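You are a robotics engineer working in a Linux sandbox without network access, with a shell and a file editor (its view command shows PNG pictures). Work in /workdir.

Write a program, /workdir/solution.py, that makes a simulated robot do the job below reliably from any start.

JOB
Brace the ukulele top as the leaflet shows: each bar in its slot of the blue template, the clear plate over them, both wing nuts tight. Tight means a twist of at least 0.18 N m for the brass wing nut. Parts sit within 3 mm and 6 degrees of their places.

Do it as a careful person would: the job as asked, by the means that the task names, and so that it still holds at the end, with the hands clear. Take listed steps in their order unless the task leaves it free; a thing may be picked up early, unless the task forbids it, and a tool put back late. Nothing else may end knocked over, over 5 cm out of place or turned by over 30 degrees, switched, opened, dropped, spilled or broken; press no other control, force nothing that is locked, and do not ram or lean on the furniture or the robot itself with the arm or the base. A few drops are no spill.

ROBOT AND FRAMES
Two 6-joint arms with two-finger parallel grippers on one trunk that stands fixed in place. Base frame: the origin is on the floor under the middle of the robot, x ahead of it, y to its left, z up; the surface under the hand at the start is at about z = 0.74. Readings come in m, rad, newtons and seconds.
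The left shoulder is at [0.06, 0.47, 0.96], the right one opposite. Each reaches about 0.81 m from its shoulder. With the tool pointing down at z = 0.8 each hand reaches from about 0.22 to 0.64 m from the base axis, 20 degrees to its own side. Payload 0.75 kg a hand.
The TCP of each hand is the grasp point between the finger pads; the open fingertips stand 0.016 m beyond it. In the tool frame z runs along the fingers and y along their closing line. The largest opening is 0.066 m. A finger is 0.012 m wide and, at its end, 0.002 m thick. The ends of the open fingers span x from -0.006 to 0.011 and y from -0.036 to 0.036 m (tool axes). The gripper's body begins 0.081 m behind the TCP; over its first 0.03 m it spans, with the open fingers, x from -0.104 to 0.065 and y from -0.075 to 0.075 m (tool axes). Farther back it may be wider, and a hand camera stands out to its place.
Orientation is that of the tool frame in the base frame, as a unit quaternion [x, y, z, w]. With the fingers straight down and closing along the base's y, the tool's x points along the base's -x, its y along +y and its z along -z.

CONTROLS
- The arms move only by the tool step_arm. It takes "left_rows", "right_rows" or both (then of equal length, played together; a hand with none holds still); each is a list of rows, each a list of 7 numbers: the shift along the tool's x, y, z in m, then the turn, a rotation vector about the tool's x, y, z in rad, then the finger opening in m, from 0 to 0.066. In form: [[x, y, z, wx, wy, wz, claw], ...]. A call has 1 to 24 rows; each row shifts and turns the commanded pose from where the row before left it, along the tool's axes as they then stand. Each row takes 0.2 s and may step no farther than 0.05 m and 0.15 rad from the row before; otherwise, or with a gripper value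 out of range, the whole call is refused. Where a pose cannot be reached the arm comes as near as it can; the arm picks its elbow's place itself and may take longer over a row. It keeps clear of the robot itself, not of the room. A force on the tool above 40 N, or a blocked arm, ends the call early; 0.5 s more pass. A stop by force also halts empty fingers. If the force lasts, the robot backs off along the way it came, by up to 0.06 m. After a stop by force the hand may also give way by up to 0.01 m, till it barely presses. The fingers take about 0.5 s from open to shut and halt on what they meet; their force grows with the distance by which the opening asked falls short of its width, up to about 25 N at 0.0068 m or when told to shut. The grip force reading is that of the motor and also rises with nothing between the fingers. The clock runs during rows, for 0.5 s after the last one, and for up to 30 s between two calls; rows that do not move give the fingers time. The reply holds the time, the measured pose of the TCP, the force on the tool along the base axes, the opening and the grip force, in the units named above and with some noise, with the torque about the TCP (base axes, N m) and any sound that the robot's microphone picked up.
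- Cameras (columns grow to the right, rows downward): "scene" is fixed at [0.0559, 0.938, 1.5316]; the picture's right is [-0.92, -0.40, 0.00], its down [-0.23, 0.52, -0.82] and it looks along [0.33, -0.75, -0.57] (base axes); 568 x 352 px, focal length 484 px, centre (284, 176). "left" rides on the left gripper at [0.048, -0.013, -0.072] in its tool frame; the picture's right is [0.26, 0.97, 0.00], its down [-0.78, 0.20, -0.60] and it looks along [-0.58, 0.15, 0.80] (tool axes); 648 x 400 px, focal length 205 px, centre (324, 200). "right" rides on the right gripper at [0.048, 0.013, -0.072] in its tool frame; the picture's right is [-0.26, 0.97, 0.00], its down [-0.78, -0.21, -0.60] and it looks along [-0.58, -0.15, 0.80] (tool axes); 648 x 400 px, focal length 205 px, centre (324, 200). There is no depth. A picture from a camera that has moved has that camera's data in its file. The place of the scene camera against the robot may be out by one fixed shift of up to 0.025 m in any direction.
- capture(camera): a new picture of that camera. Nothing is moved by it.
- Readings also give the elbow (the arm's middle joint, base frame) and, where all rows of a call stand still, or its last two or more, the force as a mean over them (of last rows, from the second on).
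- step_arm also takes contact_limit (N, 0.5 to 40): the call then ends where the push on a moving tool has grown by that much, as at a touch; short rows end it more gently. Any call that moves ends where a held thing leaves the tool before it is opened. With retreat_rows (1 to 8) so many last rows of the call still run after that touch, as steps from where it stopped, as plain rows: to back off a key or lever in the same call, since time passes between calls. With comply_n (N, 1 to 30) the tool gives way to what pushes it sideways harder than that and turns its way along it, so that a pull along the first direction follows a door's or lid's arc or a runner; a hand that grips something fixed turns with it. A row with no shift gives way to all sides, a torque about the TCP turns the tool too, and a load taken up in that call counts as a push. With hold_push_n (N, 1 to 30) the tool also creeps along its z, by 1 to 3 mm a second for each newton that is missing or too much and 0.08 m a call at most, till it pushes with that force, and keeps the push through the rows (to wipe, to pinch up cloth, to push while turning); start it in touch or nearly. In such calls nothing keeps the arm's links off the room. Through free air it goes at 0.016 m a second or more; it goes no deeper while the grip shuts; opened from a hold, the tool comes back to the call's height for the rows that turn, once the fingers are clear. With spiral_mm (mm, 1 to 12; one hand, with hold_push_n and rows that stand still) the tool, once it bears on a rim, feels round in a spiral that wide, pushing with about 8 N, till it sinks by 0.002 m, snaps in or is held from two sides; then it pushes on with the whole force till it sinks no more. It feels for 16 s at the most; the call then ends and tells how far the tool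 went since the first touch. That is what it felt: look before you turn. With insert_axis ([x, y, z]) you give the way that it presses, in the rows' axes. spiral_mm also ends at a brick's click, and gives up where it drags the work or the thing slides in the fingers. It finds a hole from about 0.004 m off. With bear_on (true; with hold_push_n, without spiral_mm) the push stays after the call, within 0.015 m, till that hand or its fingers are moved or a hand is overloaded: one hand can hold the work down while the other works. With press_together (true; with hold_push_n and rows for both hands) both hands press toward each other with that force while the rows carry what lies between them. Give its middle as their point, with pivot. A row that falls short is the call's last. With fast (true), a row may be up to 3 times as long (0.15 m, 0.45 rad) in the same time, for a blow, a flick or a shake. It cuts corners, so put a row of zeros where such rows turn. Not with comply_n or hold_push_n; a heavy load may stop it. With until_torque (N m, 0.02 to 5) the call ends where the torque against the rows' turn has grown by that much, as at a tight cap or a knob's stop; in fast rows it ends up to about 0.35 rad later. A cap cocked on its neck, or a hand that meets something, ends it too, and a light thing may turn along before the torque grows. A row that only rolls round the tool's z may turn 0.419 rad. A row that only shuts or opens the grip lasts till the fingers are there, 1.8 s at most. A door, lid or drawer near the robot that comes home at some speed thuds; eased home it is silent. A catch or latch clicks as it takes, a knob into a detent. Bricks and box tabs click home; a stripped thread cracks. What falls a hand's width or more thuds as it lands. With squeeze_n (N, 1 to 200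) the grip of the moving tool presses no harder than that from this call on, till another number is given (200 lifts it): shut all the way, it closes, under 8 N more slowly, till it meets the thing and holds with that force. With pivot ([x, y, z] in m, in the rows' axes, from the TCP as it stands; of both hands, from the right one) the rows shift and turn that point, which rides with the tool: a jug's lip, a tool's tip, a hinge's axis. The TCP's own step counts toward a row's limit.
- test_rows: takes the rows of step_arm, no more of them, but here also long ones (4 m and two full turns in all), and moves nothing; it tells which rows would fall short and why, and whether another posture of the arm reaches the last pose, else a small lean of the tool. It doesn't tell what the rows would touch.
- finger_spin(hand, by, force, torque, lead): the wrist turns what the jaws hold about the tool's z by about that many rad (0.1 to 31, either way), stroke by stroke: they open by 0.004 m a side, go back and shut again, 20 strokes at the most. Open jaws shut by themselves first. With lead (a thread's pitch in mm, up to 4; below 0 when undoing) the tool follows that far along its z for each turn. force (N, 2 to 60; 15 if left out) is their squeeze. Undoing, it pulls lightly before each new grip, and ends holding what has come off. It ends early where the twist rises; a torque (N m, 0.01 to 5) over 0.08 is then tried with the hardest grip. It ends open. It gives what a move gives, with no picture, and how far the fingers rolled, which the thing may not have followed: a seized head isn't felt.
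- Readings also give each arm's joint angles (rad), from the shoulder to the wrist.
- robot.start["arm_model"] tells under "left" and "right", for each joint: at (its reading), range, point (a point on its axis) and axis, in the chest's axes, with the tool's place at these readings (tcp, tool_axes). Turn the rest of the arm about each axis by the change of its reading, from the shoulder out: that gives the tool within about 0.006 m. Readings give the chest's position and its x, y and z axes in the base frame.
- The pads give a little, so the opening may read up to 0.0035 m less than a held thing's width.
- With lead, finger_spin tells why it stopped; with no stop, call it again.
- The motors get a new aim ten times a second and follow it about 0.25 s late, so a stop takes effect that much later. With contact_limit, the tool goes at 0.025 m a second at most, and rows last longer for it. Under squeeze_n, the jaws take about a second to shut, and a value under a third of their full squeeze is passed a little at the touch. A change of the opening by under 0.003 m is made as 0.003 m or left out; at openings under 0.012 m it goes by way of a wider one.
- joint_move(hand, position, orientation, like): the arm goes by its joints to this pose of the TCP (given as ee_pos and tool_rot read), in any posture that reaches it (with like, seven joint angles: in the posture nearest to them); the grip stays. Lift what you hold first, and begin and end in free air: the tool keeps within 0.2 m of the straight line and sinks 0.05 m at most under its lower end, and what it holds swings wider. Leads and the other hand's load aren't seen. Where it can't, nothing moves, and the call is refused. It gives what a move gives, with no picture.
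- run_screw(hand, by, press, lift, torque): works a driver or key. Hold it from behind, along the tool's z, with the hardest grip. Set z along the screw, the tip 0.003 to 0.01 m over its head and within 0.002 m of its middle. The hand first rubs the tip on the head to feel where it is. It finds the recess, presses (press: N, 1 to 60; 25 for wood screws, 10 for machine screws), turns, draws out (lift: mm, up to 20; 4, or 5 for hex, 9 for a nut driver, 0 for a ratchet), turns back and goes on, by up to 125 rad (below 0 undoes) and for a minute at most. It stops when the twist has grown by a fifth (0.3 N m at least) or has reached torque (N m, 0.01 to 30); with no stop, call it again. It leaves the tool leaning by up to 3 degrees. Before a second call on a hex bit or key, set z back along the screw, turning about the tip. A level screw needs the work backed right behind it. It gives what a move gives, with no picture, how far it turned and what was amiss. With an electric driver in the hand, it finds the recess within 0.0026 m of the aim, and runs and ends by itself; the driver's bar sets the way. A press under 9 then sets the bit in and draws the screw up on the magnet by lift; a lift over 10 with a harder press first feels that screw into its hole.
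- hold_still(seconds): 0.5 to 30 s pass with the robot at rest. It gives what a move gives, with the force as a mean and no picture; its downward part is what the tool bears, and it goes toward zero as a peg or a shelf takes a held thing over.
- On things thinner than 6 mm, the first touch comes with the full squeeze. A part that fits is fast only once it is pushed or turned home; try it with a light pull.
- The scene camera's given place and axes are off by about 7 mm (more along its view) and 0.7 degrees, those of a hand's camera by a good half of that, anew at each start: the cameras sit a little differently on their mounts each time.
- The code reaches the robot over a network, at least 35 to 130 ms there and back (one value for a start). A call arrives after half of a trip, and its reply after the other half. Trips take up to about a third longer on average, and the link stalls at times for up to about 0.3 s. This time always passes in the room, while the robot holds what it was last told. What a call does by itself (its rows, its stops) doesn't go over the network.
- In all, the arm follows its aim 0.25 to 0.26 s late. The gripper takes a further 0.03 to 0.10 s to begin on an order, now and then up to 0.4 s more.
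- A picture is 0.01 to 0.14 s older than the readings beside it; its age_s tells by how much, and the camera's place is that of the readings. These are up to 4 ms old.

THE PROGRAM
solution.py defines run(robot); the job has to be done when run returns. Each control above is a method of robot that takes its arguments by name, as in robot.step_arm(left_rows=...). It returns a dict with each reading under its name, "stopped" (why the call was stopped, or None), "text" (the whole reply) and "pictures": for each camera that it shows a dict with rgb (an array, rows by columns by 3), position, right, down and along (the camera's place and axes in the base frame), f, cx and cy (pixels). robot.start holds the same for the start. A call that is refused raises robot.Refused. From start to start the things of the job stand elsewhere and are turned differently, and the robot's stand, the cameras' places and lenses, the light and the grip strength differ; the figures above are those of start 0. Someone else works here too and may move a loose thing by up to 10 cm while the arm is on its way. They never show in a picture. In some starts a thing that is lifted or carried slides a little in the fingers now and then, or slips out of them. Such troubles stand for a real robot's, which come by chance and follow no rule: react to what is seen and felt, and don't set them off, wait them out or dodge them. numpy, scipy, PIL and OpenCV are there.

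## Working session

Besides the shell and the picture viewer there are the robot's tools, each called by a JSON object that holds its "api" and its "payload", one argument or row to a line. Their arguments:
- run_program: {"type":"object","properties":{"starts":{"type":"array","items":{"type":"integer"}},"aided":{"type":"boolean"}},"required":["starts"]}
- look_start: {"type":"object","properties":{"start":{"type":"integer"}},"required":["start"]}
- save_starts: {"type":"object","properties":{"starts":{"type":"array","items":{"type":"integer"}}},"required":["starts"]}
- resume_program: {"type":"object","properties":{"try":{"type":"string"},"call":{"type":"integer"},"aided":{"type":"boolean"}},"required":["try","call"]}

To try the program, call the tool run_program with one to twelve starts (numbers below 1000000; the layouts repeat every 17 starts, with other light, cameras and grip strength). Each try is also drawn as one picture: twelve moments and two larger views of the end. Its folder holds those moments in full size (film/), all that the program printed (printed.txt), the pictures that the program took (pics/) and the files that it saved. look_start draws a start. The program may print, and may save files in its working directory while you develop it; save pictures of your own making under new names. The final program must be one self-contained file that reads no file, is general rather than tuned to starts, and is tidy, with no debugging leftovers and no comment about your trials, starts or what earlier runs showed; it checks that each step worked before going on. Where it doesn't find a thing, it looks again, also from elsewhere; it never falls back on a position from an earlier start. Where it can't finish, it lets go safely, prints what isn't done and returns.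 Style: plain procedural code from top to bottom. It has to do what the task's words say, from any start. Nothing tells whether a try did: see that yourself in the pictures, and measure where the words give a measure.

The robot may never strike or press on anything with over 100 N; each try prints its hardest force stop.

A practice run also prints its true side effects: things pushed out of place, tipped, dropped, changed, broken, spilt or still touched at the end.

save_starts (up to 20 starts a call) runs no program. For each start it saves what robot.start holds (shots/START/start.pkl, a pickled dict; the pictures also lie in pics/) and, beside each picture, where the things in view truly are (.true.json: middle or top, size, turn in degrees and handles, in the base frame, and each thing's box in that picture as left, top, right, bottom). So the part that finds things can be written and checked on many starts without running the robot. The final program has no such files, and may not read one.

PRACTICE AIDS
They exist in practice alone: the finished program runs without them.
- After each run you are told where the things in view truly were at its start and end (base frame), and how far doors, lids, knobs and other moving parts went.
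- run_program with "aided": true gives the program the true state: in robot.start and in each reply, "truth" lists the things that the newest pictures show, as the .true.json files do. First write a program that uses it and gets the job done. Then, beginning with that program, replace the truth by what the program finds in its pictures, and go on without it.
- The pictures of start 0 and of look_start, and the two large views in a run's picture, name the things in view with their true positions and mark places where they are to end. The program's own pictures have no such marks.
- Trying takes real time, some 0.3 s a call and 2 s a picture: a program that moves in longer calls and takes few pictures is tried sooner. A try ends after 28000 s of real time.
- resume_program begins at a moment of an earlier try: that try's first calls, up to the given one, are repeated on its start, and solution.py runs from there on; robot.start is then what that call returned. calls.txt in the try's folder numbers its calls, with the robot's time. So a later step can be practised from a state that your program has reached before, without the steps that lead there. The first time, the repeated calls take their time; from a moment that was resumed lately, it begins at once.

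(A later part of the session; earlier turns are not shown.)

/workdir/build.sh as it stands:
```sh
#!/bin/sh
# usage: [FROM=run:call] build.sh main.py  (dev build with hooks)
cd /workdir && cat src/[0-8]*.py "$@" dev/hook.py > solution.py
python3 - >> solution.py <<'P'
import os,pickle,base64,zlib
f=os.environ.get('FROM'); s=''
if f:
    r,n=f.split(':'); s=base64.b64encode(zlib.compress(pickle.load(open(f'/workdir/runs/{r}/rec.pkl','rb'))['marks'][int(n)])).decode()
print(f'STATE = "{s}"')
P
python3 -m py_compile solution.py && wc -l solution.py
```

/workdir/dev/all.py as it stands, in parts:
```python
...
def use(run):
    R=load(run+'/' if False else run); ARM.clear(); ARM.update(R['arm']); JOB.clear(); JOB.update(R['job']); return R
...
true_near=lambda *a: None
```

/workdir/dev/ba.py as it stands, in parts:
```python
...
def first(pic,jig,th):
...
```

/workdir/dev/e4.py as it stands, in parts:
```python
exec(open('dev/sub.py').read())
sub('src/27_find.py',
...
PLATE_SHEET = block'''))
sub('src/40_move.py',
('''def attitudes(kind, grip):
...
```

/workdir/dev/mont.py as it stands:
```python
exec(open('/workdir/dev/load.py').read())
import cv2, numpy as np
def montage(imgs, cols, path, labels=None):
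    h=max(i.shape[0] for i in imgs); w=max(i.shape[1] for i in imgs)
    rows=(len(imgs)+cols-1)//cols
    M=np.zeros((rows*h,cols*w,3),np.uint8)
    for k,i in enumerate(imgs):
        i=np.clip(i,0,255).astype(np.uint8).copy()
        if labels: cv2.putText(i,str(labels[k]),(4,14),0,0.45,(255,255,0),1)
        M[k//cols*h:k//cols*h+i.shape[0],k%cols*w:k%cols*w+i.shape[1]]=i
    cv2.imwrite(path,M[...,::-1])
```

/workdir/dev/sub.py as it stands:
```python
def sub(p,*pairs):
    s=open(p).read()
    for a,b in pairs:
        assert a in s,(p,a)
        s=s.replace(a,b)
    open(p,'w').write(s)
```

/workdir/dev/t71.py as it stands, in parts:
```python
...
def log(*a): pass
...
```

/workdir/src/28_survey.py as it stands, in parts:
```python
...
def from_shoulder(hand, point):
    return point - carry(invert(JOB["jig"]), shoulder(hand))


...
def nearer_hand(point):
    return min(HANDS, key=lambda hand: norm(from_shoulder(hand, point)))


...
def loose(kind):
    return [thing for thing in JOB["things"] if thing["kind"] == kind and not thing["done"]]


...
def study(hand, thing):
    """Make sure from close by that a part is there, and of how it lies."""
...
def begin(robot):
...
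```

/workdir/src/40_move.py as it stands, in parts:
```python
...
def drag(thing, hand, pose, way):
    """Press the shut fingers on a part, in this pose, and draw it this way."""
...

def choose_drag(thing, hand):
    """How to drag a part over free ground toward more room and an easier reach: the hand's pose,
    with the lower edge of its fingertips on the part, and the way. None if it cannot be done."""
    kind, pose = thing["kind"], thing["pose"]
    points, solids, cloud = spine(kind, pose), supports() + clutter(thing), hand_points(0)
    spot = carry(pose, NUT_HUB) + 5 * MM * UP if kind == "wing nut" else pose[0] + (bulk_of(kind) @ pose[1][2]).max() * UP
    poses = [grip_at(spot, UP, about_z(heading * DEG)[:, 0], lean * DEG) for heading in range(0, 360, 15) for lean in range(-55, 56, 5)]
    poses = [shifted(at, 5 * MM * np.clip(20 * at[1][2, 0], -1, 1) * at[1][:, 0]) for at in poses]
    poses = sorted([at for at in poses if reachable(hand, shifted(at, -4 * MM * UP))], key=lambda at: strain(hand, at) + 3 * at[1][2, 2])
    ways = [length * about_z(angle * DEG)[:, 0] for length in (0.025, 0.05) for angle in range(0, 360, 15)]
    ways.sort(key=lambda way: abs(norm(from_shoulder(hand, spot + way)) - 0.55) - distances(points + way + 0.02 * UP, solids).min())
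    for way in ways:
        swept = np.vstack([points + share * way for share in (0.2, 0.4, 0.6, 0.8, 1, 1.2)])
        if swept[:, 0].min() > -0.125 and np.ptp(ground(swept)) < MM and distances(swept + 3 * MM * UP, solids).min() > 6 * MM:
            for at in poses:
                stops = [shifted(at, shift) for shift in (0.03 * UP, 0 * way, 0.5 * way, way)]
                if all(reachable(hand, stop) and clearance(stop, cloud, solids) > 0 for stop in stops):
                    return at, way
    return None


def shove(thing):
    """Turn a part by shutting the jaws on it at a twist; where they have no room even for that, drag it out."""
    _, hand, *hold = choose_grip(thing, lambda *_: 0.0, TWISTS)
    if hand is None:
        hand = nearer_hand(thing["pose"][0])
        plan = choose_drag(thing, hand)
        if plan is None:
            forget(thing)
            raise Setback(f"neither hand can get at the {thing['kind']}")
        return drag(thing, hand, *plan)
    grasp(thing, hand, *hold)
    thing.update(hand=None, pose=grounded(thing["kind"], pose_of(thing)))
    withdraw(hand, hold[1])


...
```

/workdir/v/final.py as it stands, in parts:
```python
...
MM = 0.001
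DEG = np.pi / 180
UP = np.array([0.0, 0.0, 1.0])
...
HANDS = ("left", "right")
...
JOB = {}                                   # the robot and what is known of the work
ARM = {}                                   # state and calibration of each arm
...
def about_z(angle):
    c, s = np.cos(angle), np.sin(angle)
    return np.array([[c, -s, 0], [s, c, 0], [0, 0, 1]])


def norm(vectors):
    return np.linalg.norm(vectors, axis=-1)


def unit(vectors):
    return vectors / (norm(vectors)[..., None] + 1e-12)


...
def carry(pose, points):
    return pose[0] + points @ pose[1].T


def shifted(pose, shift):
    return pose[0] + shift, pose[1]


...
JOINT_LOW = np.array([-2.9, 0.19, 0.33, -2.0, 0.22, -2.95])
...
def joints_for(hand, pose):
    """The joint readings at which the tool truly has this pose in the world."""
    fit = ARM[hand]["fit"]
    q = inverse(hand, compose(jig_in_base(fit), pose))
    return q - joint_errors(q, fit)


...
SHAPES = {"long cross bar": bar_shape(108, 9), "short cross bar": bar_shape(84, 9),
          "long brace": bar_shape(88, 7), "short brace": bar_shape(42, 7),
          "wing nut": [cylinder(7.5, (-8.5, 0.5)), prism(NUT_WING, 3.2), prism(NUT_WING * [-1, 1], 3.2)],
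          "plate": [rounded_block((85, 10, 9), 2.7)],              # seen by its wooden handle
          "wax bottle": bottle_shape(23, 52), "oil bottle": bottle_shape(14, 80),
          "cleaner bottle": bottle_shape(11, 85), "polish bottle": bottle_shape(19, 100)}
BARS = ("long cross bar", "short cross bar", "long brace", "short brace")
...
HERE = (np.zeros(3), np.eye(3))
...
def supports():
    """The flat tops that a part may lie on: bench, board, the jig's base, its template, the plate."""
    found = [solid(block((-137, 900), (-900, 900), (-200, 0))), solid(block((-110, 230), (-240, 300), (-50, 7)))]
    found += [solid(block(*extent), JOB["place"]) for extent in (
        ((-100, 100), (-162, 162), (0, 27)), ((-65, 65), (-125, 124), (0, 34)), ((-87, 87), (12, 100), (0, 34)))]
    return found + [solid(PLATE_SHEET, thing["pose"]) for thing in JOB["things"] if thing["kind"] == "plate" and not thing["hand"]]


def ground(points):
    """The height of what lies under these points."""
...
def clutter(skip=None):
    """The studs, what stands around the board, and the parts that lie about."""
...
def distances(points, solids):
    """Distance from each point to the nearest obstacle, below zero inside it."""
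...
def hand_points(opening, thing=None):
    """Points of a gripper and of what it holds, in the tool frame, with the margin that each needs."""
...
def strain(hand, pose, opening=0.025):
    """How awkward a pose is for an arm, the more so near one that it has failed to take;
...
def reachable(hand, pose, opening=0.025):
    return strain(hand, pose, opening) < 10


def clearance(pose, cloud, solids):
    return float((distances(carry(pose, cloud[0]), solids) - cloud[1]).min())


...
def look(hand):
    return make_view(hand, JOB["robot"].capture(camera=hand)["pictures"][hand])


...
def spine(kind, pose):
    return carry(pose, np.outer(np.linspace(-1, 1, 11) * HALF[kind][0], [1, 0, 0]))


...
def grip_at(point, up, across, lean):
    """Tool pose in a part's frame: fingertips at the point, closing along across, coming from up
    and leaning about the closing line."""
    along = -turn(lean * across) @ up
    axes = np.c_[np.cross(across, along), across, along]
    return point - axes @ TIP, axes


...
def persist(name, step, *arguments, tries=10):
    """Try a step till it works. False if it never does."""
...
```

```bash
cd /workdir; cat > dev/t73.py <<'P'
exec(open('/workdir/dev/all.py').read())
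R=use('026_start70'); JOB.update(things=[],place=HERE)
for b in JOB['bottles']: b.update(hand=None)
for h in HANDS: ARM[h]['barred']=[]
hand='right'; c=np.array([204,-129,16.5])*MM; out=unit(from_shoulder(hand,c)*[1,1,0]); sh=c-from_shoulder(hand,c)*[1,1,0]
print(ARM[hand]['fit'][:8]/DEG)
solids=supports()+clutter(); cloud=hand_points(0)
for low in ((0.19,0.33,0.22),(0.17,0.33,0.22),(0.17,0.2,0.1)):
  JOINT_LOW[[1,2,4]]=low
  for lean in range(38,60,2):
    for d in np.arange(0.77,0.68,-0.001):
        at=grip_at(sh+d*out,UP,np.cross(UP,out),-lean*DEG); at=shifted(at,5*MM*np.sign(at[1][2,0])*at[1][:,0])
        if reachable(hand,at): print(low,lean,'%.3f'%d,np.round(joints_for(hand,at),2),'%.1f'%(clearance(at,cloud,solids)*1000),reachable(hand,shifted(at,0.03*UP)),reachable(hand,shifted(at,-0.004*UP))); break
P
python3 dev/t73.py
```

```text
[ 0.    0.06 -0.05 -2.2   0.32  0.83 -0.16 -0.11]
(0.19, 0.33, 0.22) 38 0.714 [ 0.6   0.19  0.49  0.06  0.61 -0.03] 8.6 True False
(0.19, 0.33, 0.22) 40 0.719 [ 0.6   0.19  0.5   0.06  0.56 -0.03] 8.6 True False
(0.19, 0.33, 0.22) 42 0.723 [ 0.6   0.19  0.52  0.06  0.51 -0.03] 8.6 True False
(0.19, 0.33, 0.22) 44 0.727 [ 0.6   0.19  0.54  0.06  0.45 -0.04] 8.6 True False
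(0.19, 0.33, 0.22) 46 0.731 [ 0.6   0.19  0.55  0.06  0.4  -0.04] 8.6 True False
(0.19, 0.33, 0.22) 48 0.734 [ 0.6   0.19  0.57  0.07  0.35 -0.04] 5.8 True False
(0.19, 0.33, 0.22) 50 0.737 [ 0.6   0.19  0.59  0.07  0.29 -0.05] 3.1 True False
(0.19, 0.33, 0.22) 52 0.739 [ 0.6   0.19  0.62  0.08  0.23 -0.06] 2.1 True False
(0.17, 0.33, 0.22) 38 0.717 [ 0.6   0.17  0.45  0.06  0.63 -0.03] 8.6 True False
(0.17, 0.33, 0.22) 40 0.722 [ 0.6   0.17  0.46  0.06  0.58 -0.03] 8.6 True False
(0.17, 0.33, 0.22) 42 0.726 [ 0.6   0.17  0.48  0.06  0.53 -0.03] 8.6 True False
(0.17, 0.33, 0.22) 44 0.730 [ 0.6   0.17  0.5   0.06  0.47 -0.04] 8.6 True False
(0.17, 0.33, 0.22) 46 0.734 [ 0.6   0.17  0.51  0.06  0.42 -0.04] 7.7 True False
(0.17, 0.33, 0.22) 48 0.737 [ 0.6   0.18  0.54  0.07  0.37 -0.04] 4.5 True False
(0.17, 0.33, 0.22) 50 0.740 [ 0.6   0.18  0.56  0.07  0.31 -0.05] 2.3 True False
(0.17, 0.33, 0.22) 52 0.743 [ 0.6   0.17  0.57  0.08  0.26 -0.05] 2.0 True False
(0.17, 0.2, 0.1) 38 0.717 [ 0.6   0.17  0.45  0.06  0.63 -0.03] 8.6 True False
(0.17, 0.2, 0.1) 40 0.722 [ 0.6   0.17  0.46  0.06  0.58 -0.03] 8.6 True False
(0.17, 0.2, 0.1) 42 0.726 [ 0.6   0.17  0.48  0.06  0.53 -0.03] 8.6 True False
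(0.17, 0.2, 0.1) 44 0.730 [ 0.6   0.17  0.5   0.06  0.47 -0.04] 8.6 True False
(0.17, 0.2, 0.1) 46 0.734 [ 0.6   0.17  0.51  0.06  0.42 -0.04] 7.7 True False
(0.17, 0.2, 0.1) 48 0.737 [ 0.6   0.18  0.54  0.07  0.37 -0.04] 4.5 True False
(0.17, 0.2, 0.1) 50 0.740 [ 0.6   0.18  0.56  0.07  0.31 -0.05] 2.3 True False
(0.17, 0.2, 0.1) 52 0.743 [ 0.6   0.17  0.57  0.08  0.26 -0.05] 2.0 True False
(0.17, 0.2, 0.1) 54 0.745 [ 0.6   0.17  0.6   0.09  0.2  -0.06] 2.5 True False
(0.17, 0.2, 0.1) 56 0.747 [ 0.6   0.17  0.62  0.11  0.15 -0.08] 2.2 True False
```

```bash
cd /workdir; python3 - <<'P'
exec(open('dev/sub.py').read())
s=open('src/40_move.py').read()
a=s.index('def choose_drag'); b=s.index('def shove')
s=s[:a]+'''def presses(hand, corners):
    """Poses in which the lower edge of the shut fingertips is on top of a solid, easiest first."""
    spot = np.r_[corners.mean(0)[:2], corners[:, 2].max()]
    poses = [grip_at(spot, UP, about_z(heading * DEG)[:, 0], lean * DEG) for heading in range(0, 360, 15) for lean in range(-50, 51, 5)]
    poses = [shifted(pose, 5 * MM * np.clip(20 * pose[1][2, 0], -1, 1) * pose[1][:, 0]) for pose in poses]
    return sorted([pose for pose in poses if reachable(hand, shifted(pose, -4 * MM * UP))],
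                  key=lambda pose: strain(hand, pose) + 3 * pose[1][2, 2])


def choose_drag(thing, hand):
    """The hand's pose and the way by which to drag a part over free ground, toward more room
    and an easier reach. None if there are none."""
    kind, pose = thing["kind"], thing["pose"]
    points, solids, cloud = spine(kind, pose), supports() + clutter(thing), hand_points(0)
    starts = [start for part in SHAPES[kind] for start in presses(hand, carry(pose, part)) if clearance(start, cloud, solids) > 0]
    ways = [length * about_z(angle * DEG)[:, 0] for length in (0.025, 0.05) for angle in range(0, 360, 15)]
    ways.sort(key=lambda way: abs(norm(from_shoulder(hand, pose[0] + way)) - 0.55) - distances(points + way + 0.02 * UP, solids).min())
    for way in ways:
        swept = np.vstack([points + share * way for share in np.arange(0.2, 1.3, 0.2)])
        if swept[:, 0].min() > -0.125 and np.ptp(ground(swept)) < MM and distances(swept + 3 * MM * UP, solids).min() > 6 * MM:
            for start in starts:
                stops = [shifted(start, shift) for shift in (0.03 * UP, 0.5 * way, way)]
                if all(reachable(hand, stop) and clearance(stop, cloud, solids) > 0 for stop in stops):
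                    return start, way
    return None


'''+s[b:]
open('src/40_move.py','w').write(s)
P
python3 dev/t71.py
cat > dev/exp_drag.py <<'P'


def run(robot):
    begin(robot)
    persist("ready", get_ready)
    nuts = loose("wing nut")
    bars = sorted([t for t in JOB["things"] if t["kind"] in BARS], key=lambda t: -t["pose"][0][0])
    global presses
    plain = presses
    def one(thing, mode):
        global presses
        hand = nearer_hand(thing["pose"][0])
        study(hand, thing)
        calls = []
        def forced(hand, corners):
            calls.append(1)
            if "wing" in mode and len(calls) == 1: return []
            return [p for p in plain(hand, corners) if "lean" not in mode or p[1][2, 2] > -0.72]
        presses = forced
        plan = choose_drag(thing, hand)
        if plan is None: return log("EXP none", thing["kind"], mode)
        before, p0 = true_near(thing["kind"], thing["pose"][0]), thing["pose"][0]
        drag(thing, hand, *plan)
        look(hand)
        try: study(hand, thing)
        finally: log("EXP", thing["kind"], mode, "lean", round(np.degrees(np.arccos(-plan[0][1][2, 2]))), "reach", norm(from_shoulder(hand, p0)[:2]), "way", plan[1] * 1000, before, "->", true_near(thing["kind"], thing["pose"][0]))
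    nuts.sort(key=lambda t: -t["pose"][0][0])
    for thing, mode in ((nuts[0], "lean wing"), (nuts[0], "lean"), (nuts[-1], "plain"), (bars[0], "lean"), (bars[-1], "plain")):
        persist("exp", one, thing, mode, tries=1)
        persist("rec", recover, tries=1)
    persist("away", let_go, tries=2)
P
./build.sh dev/exp_drag.py
```

```text
wing nut 204 -129 0 0 reach 0.741 grip inf (45, array([-43., -25.,   0.]), array([ 0.63,  0.2 ,  0.55, -0.15,  0.44, -2.9 ])) 0s 0s after inf
wing nut 204 -129 45 0 reach 0.741 grip inf (45, array([-48., -13.,   0.]), array([ 0.62,  0.21,  0.58, -0.13,  0.42, -2.93])) 0s 0s after 2.6
wing nut 204 -129 88 0 reach 0.741 grip inf (50, array([-35., -35.,   0.]), array([ 0.54,  0.2 ,  0.58,  0.57,  0.37, -0.66])) 0s 0s after 4.5
wing nut 204 -129 130 0 reach 0.741 grip inf None 0s 0s 
wing nut 204 -129 30 125 reach 0.741 grip inf (45, array([-48., -13.,   0.]), array([ 0.62,  0.2 ,  0.57, -0.14,  0.42, -2.91])) 0s 0s after 3.7
wing nut 204 -129 200 125 reach 0.741 grip inf (45, array([-48., -13.,   0.]), array([ 0.63,  0.2 ,  0.57, -0.14,  0.42, -2.91])) 0s 0s after 3.6
wing nut 263 -226 87 0 reach 0.742 grip inf None 0s 0s 
wing nut 175 -135 87 0 reach 0.714 grip inf (40, array([-43., -25.,   0.]), array([ 0.64,  0.22,  0.55, -0.11,  0.54,  0.21])) 0s 0s after 3.8
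wing nut 245.7 -267.6 109 0 reach 0.709 grip inf (45, array([-50.,   0.,   0.]), array([ 0.52,  0.21,  0.57, -0.63,  0.6 ,  0.97])) 0s 0s after inf
long brace 82 373.7 -161 90 reach 0.471 grip inf None 5s 1s 
long brace 215 100 120 0 reach 0.667 grip 1.9 (35, array([-43.,  25.,   0.]), array([-0.41,  0.33,  0.73, -0.11,  0.57,  0.2 ])) 1s 0s after 1.5
wing nut 212.7 -279.3 17 125 reach 0.651 grip inf (45, array([-12.,  22.,   0.]), array([ 0.57,  0.22,  0.62, -0.8 ,  0.83, -1.77])) 0s 1s after 5.6
wing nut 248 -282 -6 125 reach 0.682 grip inf None 0s 0s 
2404 solution.py
```

{"api": "run_program", "payload": {
  "starts": [70,77,69,64,76,65],
  "aided": true
}}

```text
start 70: the program ran to its end; ended at 461 s after 220 calls; force stops 0; side effects: none; picture: runs/032_start70/film.png
truly, at the start (base frame, m): long cross bar middle [0.454, 0.329, 0.753], turned -89.0 degrees; short cross bar middle [0.63, 0.304, 0.753], turned 83.0 degrees; long brace middle [0.555, 0.361, 0.753], turned -179.0 degrees; long brace middle [0.569, 0.397, 0.743], turned -4.0 degrees; long brace middle [0.488, 0.323, 0.753], turned -90.0 degrees; short brace middle [0.365, 0.376, 0.753], turned -54.0 degrees; short brace middle [0.403, 0.342, 0.753], turned 85.0 degrees; clear clamping plate middle [0.638, 0.085, 0.76], turned -90.0 degrees; brass wing nut middle [0.64, -0.134, 0.755], turned 95.0 degrees; brass wing nut middle [0.412, -0.13, 0.755], turned -48.0 degrees; bracing jig middle [0.463, 0.085, 0.777], turned -90.0 degrees; green job board middle [0.523, 0.115, 0.743], turned -90.0 degrees; fret wax bottle middle [0.433, 0.425, 0.766], turned -90.0 degrees; fretboard oil bottle middle [0.508, 0.425, 0.78], turned -90.0 degrees; string cleaner bottle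 middle [0.578, 0.425, 0.782], turned -90.0 degrees; wooden care kit middle [0.498, -0.3, 0.755], turned -90.0 degrees
truly, at the end (base frame, m): long cross bar middle [0.454, 0.329, 0.753], turned -89.0 degrees; short cross bar middle [0.633, 0.303, 0.753], turned 83.0 degrees; long brace middle [0.555, 0.361, 0.753], turned -179.0 degrees; long brace middle [0.569, 0.397, 0.743], turned -4.0 degrees; long brace middle [0.488, 0.323, 0.753], turned -90.0 degrees; short brace middle [0.385, 0.335, 0.753], turned -53.0 degrees; short brace middle [0.405, 0.342, 0.753], turned 89.0 degrees; clear clamping plate middle [0.638, 0.085, 0.76], turned -90.0 degrees; brass wing nut middle [0.574, -0.131, 0.753], turned 58.0 degrees; brass wing nut middle [0.416, -0.125, 0.755], turned -68.0 degrees; fret wax bottle middle [0.433, 0.425, 0.766], turned -90.0 degrees; fretboard oil bottle middle [0.508, 0.425, 0.78], turned -90.0 degrees; string cleaner bottle middle [0.578, 0.425, 0.782], turned -90.0 degrees; wooden care kit middle [0.498, -0.3, 0.755], turned -90.0 degrees; black foam pad middle [0.574, 0.671, 0.851]; guitar polish bottle middle [0.653, 0.425, 0.79], turned -90.0 degrees
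exp: the short cross bar is not where it was seen

start 77: the program ran to its end; ended at 493 s after 227 calls; force stops 0; side effects: none; picture: runs/032_start77/film.png
truly, at the start (base frame, m): long cross bar middle [0.668, 0.323, 0.753], turned -90.0 degrees; short cross bar middle [0.623, 0.323, 0.753], turned -90.0 degrees; long brace middle [0.578, 0.323, 0.753], turned -90.0 degrees; long brace middle [0.533, 0.323, 0.753], turned -90.0 degrees; long brace middle [0.471, 0.339, 0.753], turned 89.0 degrees; short brace middle [0.342, 0.367, 0.75], turned 52.0 degrees; short brace middle [0.339, 0.283, 0.746], turned -92.0 degrees; clear clamping plate middle [0.638, 0.085, 0.76], turned -90.0 degrees; brass wing nut middle [0.639, -0.174, 0.746], turned 180.0 degrees; brass wing nut middle [0.431, -0.144, 0.755], turned 136.0 degrees; bracing jig middle [0.463, 0.085, 0.777], turned -90.0 degrees; fret wax bottle middle [0.433, 0.425, 0.766], turned -90.0 degrees; fretboard oil bottle middle [0.508, 0.425, 0.78], turned -90.0 degrees; green job board middle [0.523, 0.115, 0.743], turned -90.0 degrees; string cleaner bottle middle [0.578, 0.425, 0.782], turned -90.0 degrees; guitar polish bottle middle [0.653, 0.425, 0.79], turned -90.0 degrees
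truly, at the end (base frame, m): long cross bar middle [0.663, 0.323, 0.751], turned -90.0 degrees; short cross bar middle [0.619, 0.325, 0.753], turned -90.0 degrees; long brace middle [0.578, 0.323, 0.753], turned -90.0 degrees; long brace middle [0.533, 0.323, 0.753], turned -90.0 degrees; long brace middle [0.471, 0.339, 0.753], turned 89.0 degrees; short brace middle [0.342, 0.367, 0.75], turned 52.0 degrees; short brace middle [0.34, 0.279, 0.746], turned -93.0 degrees; clear clamping plate middle [0.638, 0.085, 0.76], turned -90.0 degrees; brass wing nut middle [0.452, -0.131, 0.754], turned 107.0 degrees; fret wax bottle middle [0.433, 0.425, 0.766], turned -90.0 degrees; fretboard oil bottle middle [0.508, 0.425, 0.78], turned -90.0 degrees; wooden care kit middle [0.498, -0.3, 0.755], turned -90.0 degrees; string cleaner bottle middle [0.578, 0.425, 0.782], turned -90.0 degrees; black foam pad middle [0.574, 0.671, 0.851]
exp: the wing nut is not where it was seen
exp: the short brace is not where it was seen

start 69: the program ran to its end; ended at 464 s after 206 calls; force stops 0; side effects: none; picture: runs/032_start69/film.png
truly, at the start (base frame, m): long cross bar middle [0.668, 0.223, 0.753], turned -90.0 degrees; short cross bar middle [0.623, 0.223, 0.753], turned -90.0 degrees; long brace middle [0.578, 0.223, 0.753], turned -90.0 degrees; long brace middle [0.533, 0.223, 0.753], turned -90.0 degrees; long brace middle [0.467, 0.199, 0.753], turned 180.0 degrees; short brace middle [0.435, 0.258, 0.753], turned 9.0 degrees; short brace middle [0.361, 0.283, 0.753], turned -136.0 degrees; clear clamping plate middle [0.638, -0.015, 0.76], turned -90.0 degrees; brass wing nut middle [0.587, -0.278, 0.746], turned -24.0 degrees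; brass wing nut middle [0.389, -0.248, 0.755], turned 15.0 degrees; bracing jig middle [0.463, -0.015, 0.777], turned -90.0 degrees; green job board middle [0.523, 0.015, 0.743], turned -90.0 degrees; fret wax bottle middle [0.433, 0.325, 0.766], turned -90.0 degrees; fretboard oil bottle middle [0.508, 0.325, 0.78], turned -90.0 degrees; string cleaner bottle middle [0.578, 0.325, 0.782], turned -90.0 degrees; guitar polish bottle middle [0.653, 0.325, 0.79], turned -90.0 degrees
truly, at the end (base frame, m): long cross bar middle [0.67, 0.223, 0.753], turned -90.0 degrees; short cross bar middle [0.61, 0.196, 0.753], turned -88.0 degrees; long brace middle [0.578, 0.223, 0.753], turned -90.0 degrees; long brace middle [0.533, 0.223, 0.753], turned -90.0 degrees; long brace middle [0.467, 0.199, 0.753], turned 180.0 degrees; short brace middle [0.435, 0.258, 0.753], turned 9.0 degrees; short brace middle [0.362, 0.283, 0.753], turned -136.0 degrees; clear clamping plate middle [0.638, -0.015, 0.76], turned -90.0 degrees; brass wing nut middle [0.591, -0.272, 0.747], turned -13.0 degrees; brass wing nut middle [0.429, -0.223, 0.755], turned 6.0 degrees; fret wax bottle middle [0.433, 0.325, 0.766], turned -90.0 degrees; fretboard oil bottle middle [0.508, 0.325, 0.78], turned -90.0 degrees; black foam pad middle [0.574, 0.571, 0.851]; wooden care kit middle [0.498, -0.4, 0.755], turned -90.0 degrees; string cleaner bottle middle [0.578, 0.325, 0.782], turned -90.0 degrees; guitar polish bottle middle [0.653, 0.325, 0.79], turned -90.0 degrees
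exp: the wing nut is not where it was seen
exp: the wing nut is not where it was seen
exp: the short brace is not where it was seen

start 64: the program ran to its end; ended at 359 s after 159 calls; force stops 0; side effects: none; picture: runs/032_start64/film.png
truly, at the start (base frame, m): long cross bar middle [0.568, 0.223, 0.753], turned -90.0 degrees; short cross bar middle [0.457, 0.232, 0.753], turned 86.0 degrees; long brace middle [0.617, 0.313, 0.746], turned -67.0 degrees; long brace middle [0.416, 0.206, 0.753], turned 92.0 degrees; long brace middle [0.388, 0.223, 0.753], turned -90.0 degrees; short brace middle [0.321, 0.265, 0.753], turned 121.0 degrees; short brace middle [0.27, 0.239, 0.753], turned 14.0 degrees; clear clamping plate middle [0.538, -0.015, 0.76], turned -90.0 degrees; brass wing nut middle [0.335, -0.275, 0.746], turned 0.0 degrees; brass wing nut middle [0.273, -0.267, 0.747], turned -1.0 degrees; fretboard oil bottle middle [0.408, 0.325, 0.78], turned -90.0 degrees; string cleaner bottle middle [0.478, 0.325, 0.782], turned -90.0 degrees; fret wax bottle middle [0.333, 0.325, 0.766], turned -90.0 degrees; bracing jig middle [0.363, -0.015, 0.777], turned -90.0 degrees; guitar polish bottle middle [0.553, 0.325, 0.79], turned -90.0 degrees; green job board middle [0.423, 0.015, 0.743], turned -90.0 degrees
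truly, at the end (base frame, m): long cross bar middle [0.568, 0.223, 0.753], turned -90.0 degrees; short cross bar middle [0.457, 0.232, 0.753], turned 86.0 degrees; long brace middle [0.617, 0.313, 0.746], turned -67.0 degrees; long brace middle [0.416, 0.206, 0.753], turned 92.0 degrees; long brace middle [0.388, 0.223, 0.753], turned -90.0 degrees; short brace middle [0.321, 0.265, 0.753], turned 121.0 degrees; short brace middle [0.271, 0.245, 0.75], turned 17.0 degrees; clear clamping plate middle [0.538, -0.015, 0.76], turned -90.0 degrees; brass wing nut middle [0.334, -0.276, 0.746], turned -2.0 degrees; brass wing nut middle [0.273, -0.267, 0.747], turned -1.0 degrees; fret wax bottle middle [0.333, 0.325, 0.766], turned -90.0 degrees; black foam pad middle [0.474, 0.571, 0.851]; fretboard oil bottle middle [0.408, 0.325, 0.78], turned -90.0 degrees; wooden care kit middle [0.398, -0.4, 0.755], turned -90.0 degrees; string cleaner bottle middle [0.478, 0.325, 0.782], turned -90.0 degrees; guitar polish bottle middle [0.553, 0.325, 0.79], turned -90.0 degrees
exp: the wing nut is not where it was seen
exp: the wing nut is not where it was seen
exp: the short brace is not where it was seen

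start 76: the program ran to its end; ended at 394 s after 179 calls; force stops 0; side effects: none; picture: runs/032_start76/film.png
truly, at the start (base frame, m): long cross bar middle [0.568, 0.173, 0.753], turned -90.0 degrees; short cross bar middle [0.523, 0.173, 0.753], turned -90.0 degrees; long brace middle [0.494, 0.158, 0.753], turned 87.0 degrees; long brace middle [0.442, 0.188, 0.753], turned 79.0 degrees; long brace middle [0.388, 0.173, 0.753], turned -90.0 degrees; short brace middle [0.284, 0.223, 0.753], turned -163.0 degrees; short brace middle [0.343, 0.175, 0.753], turned 162.0 degrees; clear clamping plate middle [0.538, -0.065, 0.76], turned -90.0 degrees; brass wing nut middle [0.374, -0.275, 0.755], turned -136.0 degrees; brass wing nut middle [0.272, -0.315, 0.75], turned 68.0 degrees; fretboard oil bottle middle [0.408, 0.275, 0.78], turned -90.0 degrees; fret wax bottle middle [0.333, 0.275, 0.766], turned -90.0 degrees; string cleaner bottle middle [0.478, 0.275, 0.782], turned -90.0 degrees; guitar polish bottle middle [0.553, 0.275, 0.79], turned -90.0 degrees; bracing jig middle [0.363, -0.065, 0.777], turned -90.0 degrees; green job board middle [0.423, -0.035, 0.743], turned -90.0 degrees
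truly, at the end (base frame, m): long cross bar middle [0.564, 0.173, 0.751], turned -92.0 degrees; short cross bar middle [0.521, 0.173, 0.753], turned -90.0 degrees; long brace middle [0.494, 0.158, 0.753], turned 87.0 degrees; long brace middle [0.442, 0.188, 0.753], turned 79.0 degrees; long brace middle [0.388, 0.173, 0.753], turned -90.0 degrees; short brace middle [0.284, 0.223, 0.753], turned -163.0 degrees; short brace middle [0.363, 0.13, 0.753], turned 163.0 degrees; clear clamping plate middle [0.538, -0.065, 0.76], turned -90.0 degrees; brass wing nut middle [0.272, -0.315, 0.75], turned 68.0 degrees; black foam pad middle [0.474, 0.521, 0.851]; fret wax bottle middle [0.333, 0.275, 0.766], turned -90.0 degrees; fretboard oil bottle middle [0.408, 0.275, 0.78], turned -90.0 degrees; wooden care kit middle [0.398, -0.45, 0.755], turned -90.0 degrees; string cleaner bottle middle [0.478, 0.275, 0.782], turned -90.0 degrees; guitar polish bottle middle [0.553, 0.275, 0.79], turned -90.0 degrees
exp: the wing nut is not where it was seen
exp: the wing nut is not where it was seen

start 65: the program ran to its end; ended at 325 s after 143 calls; force stops 0; side effects: none; picture: runs/032_start65/film.png
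truly, at the start (base frame, m): long cross bar middle [0.618, 0.323, 0.753], turned -90.0 degrees; short cross bar middle [0.573, 0.323, 0.753], turned -90.0 degrees; long brace middle [0.528, 0.323, 0.753], turned -90.0 degrees; long brace middle [0.483, 0.323, 0.753], turned -90.0 degrees; long brace middle [0.438, 0.323, 0.753], turned -90.0 degrees; short brace middle [0.393, 0.364, 0.753], turned 166.0 degrees; short brace middle [0.297, 0.364, 0.751], turned -161.0 degrees; clear clamping plate middle [0.588, 0.085, 0.76], turned -90.0 degrees; brass wing nut middle [0.614, -0.17, 0.747], turned -174.0 degrees; brass wing nut middle [0.336, -0.15, 0.755], turned -21.0 degrees; bracing jig middle [0.413, 0.085, 0.777], turned -90.0 degrees; green job board middle [0.473, 0.115, 0.743], turned -90.0 degrees; fret wax bottle middle [0.383, 0.425, 0.766], turned -90.0 degrees; fretboard oil bottle middle [0.458, 0.425, 0.78], turned -90.0 degrees; string cleaner bottle middle [0.528, 0.425, 0.782], turned -90.0 degrees; guitar polish bottle middle [0.603, 0.425, 0.79], turned -90.0 degrees
truly, at the end (base frame, m): long cross bar middle [0.591, 0.327, 0.753], turned -90.0 degrees; short cross bar middle [0.573, 0.323, 0.753], turned -90.0 degrees; long brace middle [0.528, 0.323, 0.753], turned -90.0 degrees; long brace middle [0.483, 0.323, 0.753], turned -90.0 degrees; long brace middle [0.438, 0.323, 0.753], turned -90.0 degrees; short brace middle [0.393, 0.364, 0.753], turned 166.0 degrees; short brace middle [0.296, 0.364, 0.751], turned -161.0 degrees; clear clamping plate middle [0.588, 0.085, 0.76], turned -90.0 degrees; brass wing nut middle [0.614, -0.17, 0.747], turned -174.0 degrees; brass wing nut middle [0.347, -0.138, 0.754], turned -42.0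 degrees; fret wax bottle middle [0.383, 0.425, 0.766], turned -90.0 degrees; fretboard oil bottle middle [0.458, 0.425, 0.78], turned -90.0 degrees; string cleaner bottle middle [0.528, 0.425, 0.782], turned -90.0 degrees; wooden care kit middle [0.448, -0.3, 0.755], turned -90.0 degrees; guitar polish bottle middle [0.603, 0.425, 0.79], turned -90.0 degrees
exp: the wing nut is not where it was seen
```

```bash
cd /workdir; grep -h EXP runs/032*/log.txt | cut -c1-200; grep -A14 " drag " runs/032_start70/log.txt | grep -v study | cut -c1-170 | head -70
```

```text
[102 228s] EXP wing nut lean wing lean 45 reach 0.349 way [48.3  12.94  0.  ] (-28,-260,6 y0 T125) -> (-29,-261,6 y-2 T125)
[118 274s] EXP none wing nut plain
[125 292s] EXP none long brace lean
[156 344s] EXP short brace plain lean 5 reach 0.296 way [ 35.36 -35.36   0.  ] (-93,254,13 y14 T0) -> (-92,260,10 y17 T90)
[69 179s] EXP none wing nut lean wing
[75 190s] EXP none wing nut lean
[106 247s] EXP wing nut plain lean 0 reach 0.426 way [35.36 35.36  0.  ] (-77,-235,15 y-21 T0) -> (-66,-223,14 y-42 T90)
[134 306s] EXP long cross bar lean lean 45 reach 0.57 way [-24.15   6.47   0.  ] (205,238,13 y-90 T0) -> (178,242,13 y-90 T0)
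[140 317s] EXP none short brace plain
[98 233s] EXP wing nut lean wing lean 45 reach 0.554 way [-50.   0.   0.] (124,-263,6 y-24 T125) -> (128,-257,7 y-13 T90)
[140 318s] EXP wing nut plain lean 0 reach 0.388 way [43.3 25.   0. ] (-74,-233,15 y15 T0) -> (-34,-208,15 y6 T0)
[172 381s] EXP long cross bar lean lean 45 reach 0.627 way [-24.15   6.47   0.  ] (205,238,13 y-90 T0) -> (207,238,13 y-90 T0)
[203 452s] EXP short brace plain lean 5 reach 0.329 way [ 0. 50.  0.] (-102,298,13 y-136 T14) -> (-101,298,13 y-136 T14)
[102 236s] EXP wing nut lean wing lean 45 reach 0.669 way [-50.   0.   0.] (177,-219,15 y95 T0) -> (159,-216,13 y57 T125)
[131 289s] EXP wing nut lean lean 45 reach 0.655 way [-50.   0.   0.] (159,-216,13 y57 T125) -> (111,-216,13 y58 T125)
[158 337s] EXP wing nut plain lean 0 reach 0.488 way [24.15  6.47  0.  ] (-53,-215,15 y-54 T0) -> (-47,-210,15 y-68 T0)
[189 392s] EXP short cross bar lean lean 45 reach 0.579 way [-50.   0.   0.] (167,219,13 y83 T0) -> (170,219,13 y83 T0)
[215 451s] EXP short brace plain lean 5 reach 0.304 way [ 12.94 -48.3    0.  ] (-98,291,13 y-54 T0) -> (-78,250,13 y-53 T0)
[99 233s] EXP wing nut lean wing lean 45 reach 0.38 way [48.3  12.94  0.  ] (11,-210,15 y-136 T0) -> (25,-221,14 y-110 T90)
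[115 276s] EXP none wing nut plain
[147 339s] EXP long cross bar lean lean 45 reach 0.569 way [-24.15   6.47   0.  ] (205,238,13 y-90 T0) -> (201,238,11 y-92 T90)
[174 384s] EXP short brace plain lean 0 reach 0.393 way [ 12.94 -48.3    0.  ] (-20,240,13 y162 T0) -> (0,195,13 y163 T0)
[94 223s] EXP wing nut lean wing lean 45 reach 0.628 way [-50.   0.   0.] (176,-259,6 y180 T125) -> (151,-254,6 y160 T125)
[128 276s] EXP wing nut lean lean 45 reach 0.607 way [-50.   0.   0.] (151,-254,6 y160 T125) -> (149,-262,7 y-177 T90)
[159 339s] EXP wing nut plain lean 0 reach 0.474 way [48.3  12.94  0.  ] (-32,-229,15 y136 T0) -> (-11,-216,14 y107 T90)
[191 404s] EXP long cross bar lean lean 45 reach 0.64 way [-24.15   6.47   0.  ] (205,238,13 y-90 T0) -> (200,238,11 y-90 T90)
[222 476s] EXP short brace plain lean 5 reach 0.348 way [ -0. -50.   0.] (-124,198,6 y-92 T0) -> (-123,194,6 y-93 T0)
[70 183s] drag right (166.2,-209.5,36.4 y-0.0 p45.0 r180.0) 0.397 [-50.   0.   0.]
[76 198s]   down 9.0 [-0.43 -0.02  0.06] [-5.7 -5.7  2.4] 0.621
[77 199s]   down 7.5 [-1.02 -0.17 -1.43] [-7.9 -7.   3.6] 0.423
[78 201s]   down 6.0 [-0.47  0.51 -2.2 ] [-7.6 -6.4  3.4] 0.117
[79 202s]   down 4.5 [-0.68  0.56 -2.33] [-5.4 -5.   2.9] -0.052
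[80 203s]   down 3.0 [-0.6   0.35 -1.46] [-7.  -6.4  4.3] 0.588
[81 204s]   down 1.5 [-0.28  0.74 -0.23] [-6.9 -4.7  3.9] 0.899
[82 206s]   down 0.0 [-0.7   2.83  0.44] [-7.1 -5.9  4.5] 1.273
[83 207s]   down -1.5 [-0.86  3.52 -0.94] [-6.1 -5.6  2.9] 0.412
[84 208s]   down -3.0 [-0.97  3.26 -1.77] [-7.9 -6.4  3. ] 0.159
[85 209s]   down -4.5 [-1.03  3.13 -0.72] [-6.4 -5.2  3.8] 0.711
[86 210s]   down -6.0 [-0.35  3.32  0.75] [-2.8 -3.2  2.9] 0.975
[87 212s]   down -7.5 [-0.14  3.54  1.89] [-7.3 -4.9  4.6] 1.782
[88 213s]   down -9.0 [0.78 4.08 3.  ] [-7.5 -5.   7. ] 2.75
[89 214s] MARK pressed
--
[108 252s] drag right (155.7,-218.5,41.7 y180.0 p-45.0 r180.0) 0.309 [-50.   0.   0.]
[112 261s]   down 9.0 [0.9  0.57 0.45] [-4.4 -3.3  2.1] 0.676
[113 262s]   down 7.5 [ 0.59  0.04 -1.16] [-6.6 -5.3  2.6] 0.265
[114 263s]   down 6.0 [ 0.54 -0.23 -1.22] [-5.9 -4.6  2.3] 0.169
[115 264s]   down 4.5 [ 0.48  0.03 -1.56] [-5.5 -4.   4.2] 0.53
[116 266s]   down 3.0 [ 0.51  0.01 -1.18] [-5.2 -4.8  4.3] 0.682
[117 267s]   down 1.5 [0.95 0.43 0.12] [-3.1 -2.7  2.7] 0.715
[118 268s]   down 0.0 [1.39 0.62 1.31] [-4.9 -4.6  6. ] 1.938
[119 269s]   down -1.5 [1.89 0.64 0.58] [-5.4 -5.6  4.6] 1.343
[120 270s]   down -3.0 [ 3.45 -0.65  1.18] [-6.  -6.4  5.1] 1.668
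[121 272s]   down -4.5 [ 3.71 -0.66  2.53] [-4.  -4.7  5.1] 2.12
[122 273s]   down -6.0 [ 4.33 -0.59  3.86] [-3.1 -4.2  5.7] 2.712
[123 274s] MARK pressed
[124 278s]   dragged (113.7,-218.4,39.4 y179.2 p-46.2 r179.0) [9.8 6.  1.1]
--
[137 300s] drag right (-56.0,-213.5,32.0 y-30.0 p0.0 r180.0) 0.023 [24.15  6.47  0.  ]
[142 314s]   down 9.0 [ 0.09 -0.62 -0.88] [ 0.  -0.2  3.3] 0.532
[143 315s]   down 7.5 [-0.07 -0.24 -0.33] [0.7 0.6 2.1] 0.414
[144 316s]   down 6.0 [-0.11 -0.18 -0.17] [ 1.1 -0.5  2.4] 0.543
[145 317s]   down 4.5 [-0.24 -0.14  0.48] [1.9 0.4 3. ] 0.91
[146 318s]   down 3.0 [-0.78 -0.96 -0.89] [-0.7 -1.5  2.1] 0.228
[147 320s]   down 1.5 [-0.52 -0.41 -0.56] [0.3 0.1 4.9] 1.037
[148 321s]   down 0.0 [-0.53 -0.42  0.85] [-1.5 -1.8  7.2] 2.085
[149 322s]   down -1.5 [-0.43 -0.32  2.24] [-2.2 -2.4  8.8] 2.945
[150 323s] MARK pressed
[151 325s]   dragged (-33.0,-204.4,27.2 y-29.9 p-0.2 r-179.7) [-3.4 -3.4  1.9]
[158 337s] EXP wing nut plain lean 0 reach 0.488 way [24.15  6.47  0.  ] (-53,-215,15 y-54 T0) -> (-47,-210,15 y-68 T0)
[165 352s] drag left (162.7,216.1,37.3 y-150.0 p-45.0 r180.0) 0.208 [-50.   0.   0.]
[169 361s]   down 9.0 [ 0.11 -0.4   0.5 ] [-4.4  1.7  2.6] 0.817
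[170 362s]   down 7.5 [ 0.06 -0.26 -0.23] [-6.   2.5  3.2] 0.724
[171 364s]   down 6.0 [ 0.35 -0.52 -0.3 ] [-4.7  2.4  3.3] 0.726
[172 365s]   down 4.5 [-0.1  -0.45 -1.87] [-6.3  3.8  3.5] 0.253
[173 366s]   down 3.0 [ 0.38 -0.64 -0.86] [-4.7  2.2  3.9] 0.687
[174 367s]   down 1.5 [ 1.06 -0.61  0.09] [-3.6  1.2  2.7] 0.703
[175 369s]   down 0.0 [ 1.41 -0.71  1.27] [-5.1  1.9  4.4] 1.524
[176 370s]   down -1.5 [ 2.11 -0.48  2.78] [-5.4  1.7  7.1] 2.7
[177 371s] MARK pressed
[178 374s]   dragged (112.1,217.6,27.0 y-150.1 p-44.8 r179.8) [ 6.9 -3.9 -5.3]
[189 392s] EXP short cross bar lean lean 45 reach 0.579 way [-50.   0.   0.] (167,219,13 y83 T0) -> (170,219,13 y83 T0)
[189 392s] SETBACK exp the short cross bar is not where it was seen 
--
[195 418s] drag left (-98.6,291.0,36.1 y165.0 p5.0 r180.0) 0.029 [ 12.94 -48.3    0.  ]
[199 427s]   down 9.0 [-0.18 -0.06 -0.43] [ 0.4 -0.8  2.5] 0.482
[200 428s]   down 7.5 [-0.11  0.93 -0.63] [0.1 0.1 3. ] 0.539
[201 429s]   down 6.0 [ 0.06  0.77 -0.88] [-0.4  0.1  2.3] 0.281
[202 431s]   down 4.5 [ 0.2   0.75 -0.27] [ 0.4 -0.8  2.4] 0.51
[203 432s]   down 3.0 [ 0.17  0.88 -0.38] [0.  0.  2.8] 0.574
[204 433s]   down 1.5 [-0.2   1.07 -0.66] [ 1.9 -0.9  2.7] 0.456
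[205 434s]   down 0.0 [-0.41  0.99 -0.29] [ 0.1 -0.3  4.5] 1.027
[206 436s]   down -1.5 [-0.2   1.04  0.79] [-1.5  0.9 10.2] 2.815
[207 437s] MARK pressed
[208 440s]   dragged (-79.4,252.4,35.4 y166.0 p4.3 r179.5) [-4.9  7.1 13.9]
[215 451s] EXP short brace plain lean 5 reach 0.304 way [ 12.94 -48.3    0.  ] (-98,291,13 y-54 T0) -> (-78,250,13 y-53 T0)
[220 460s] MARK end
```

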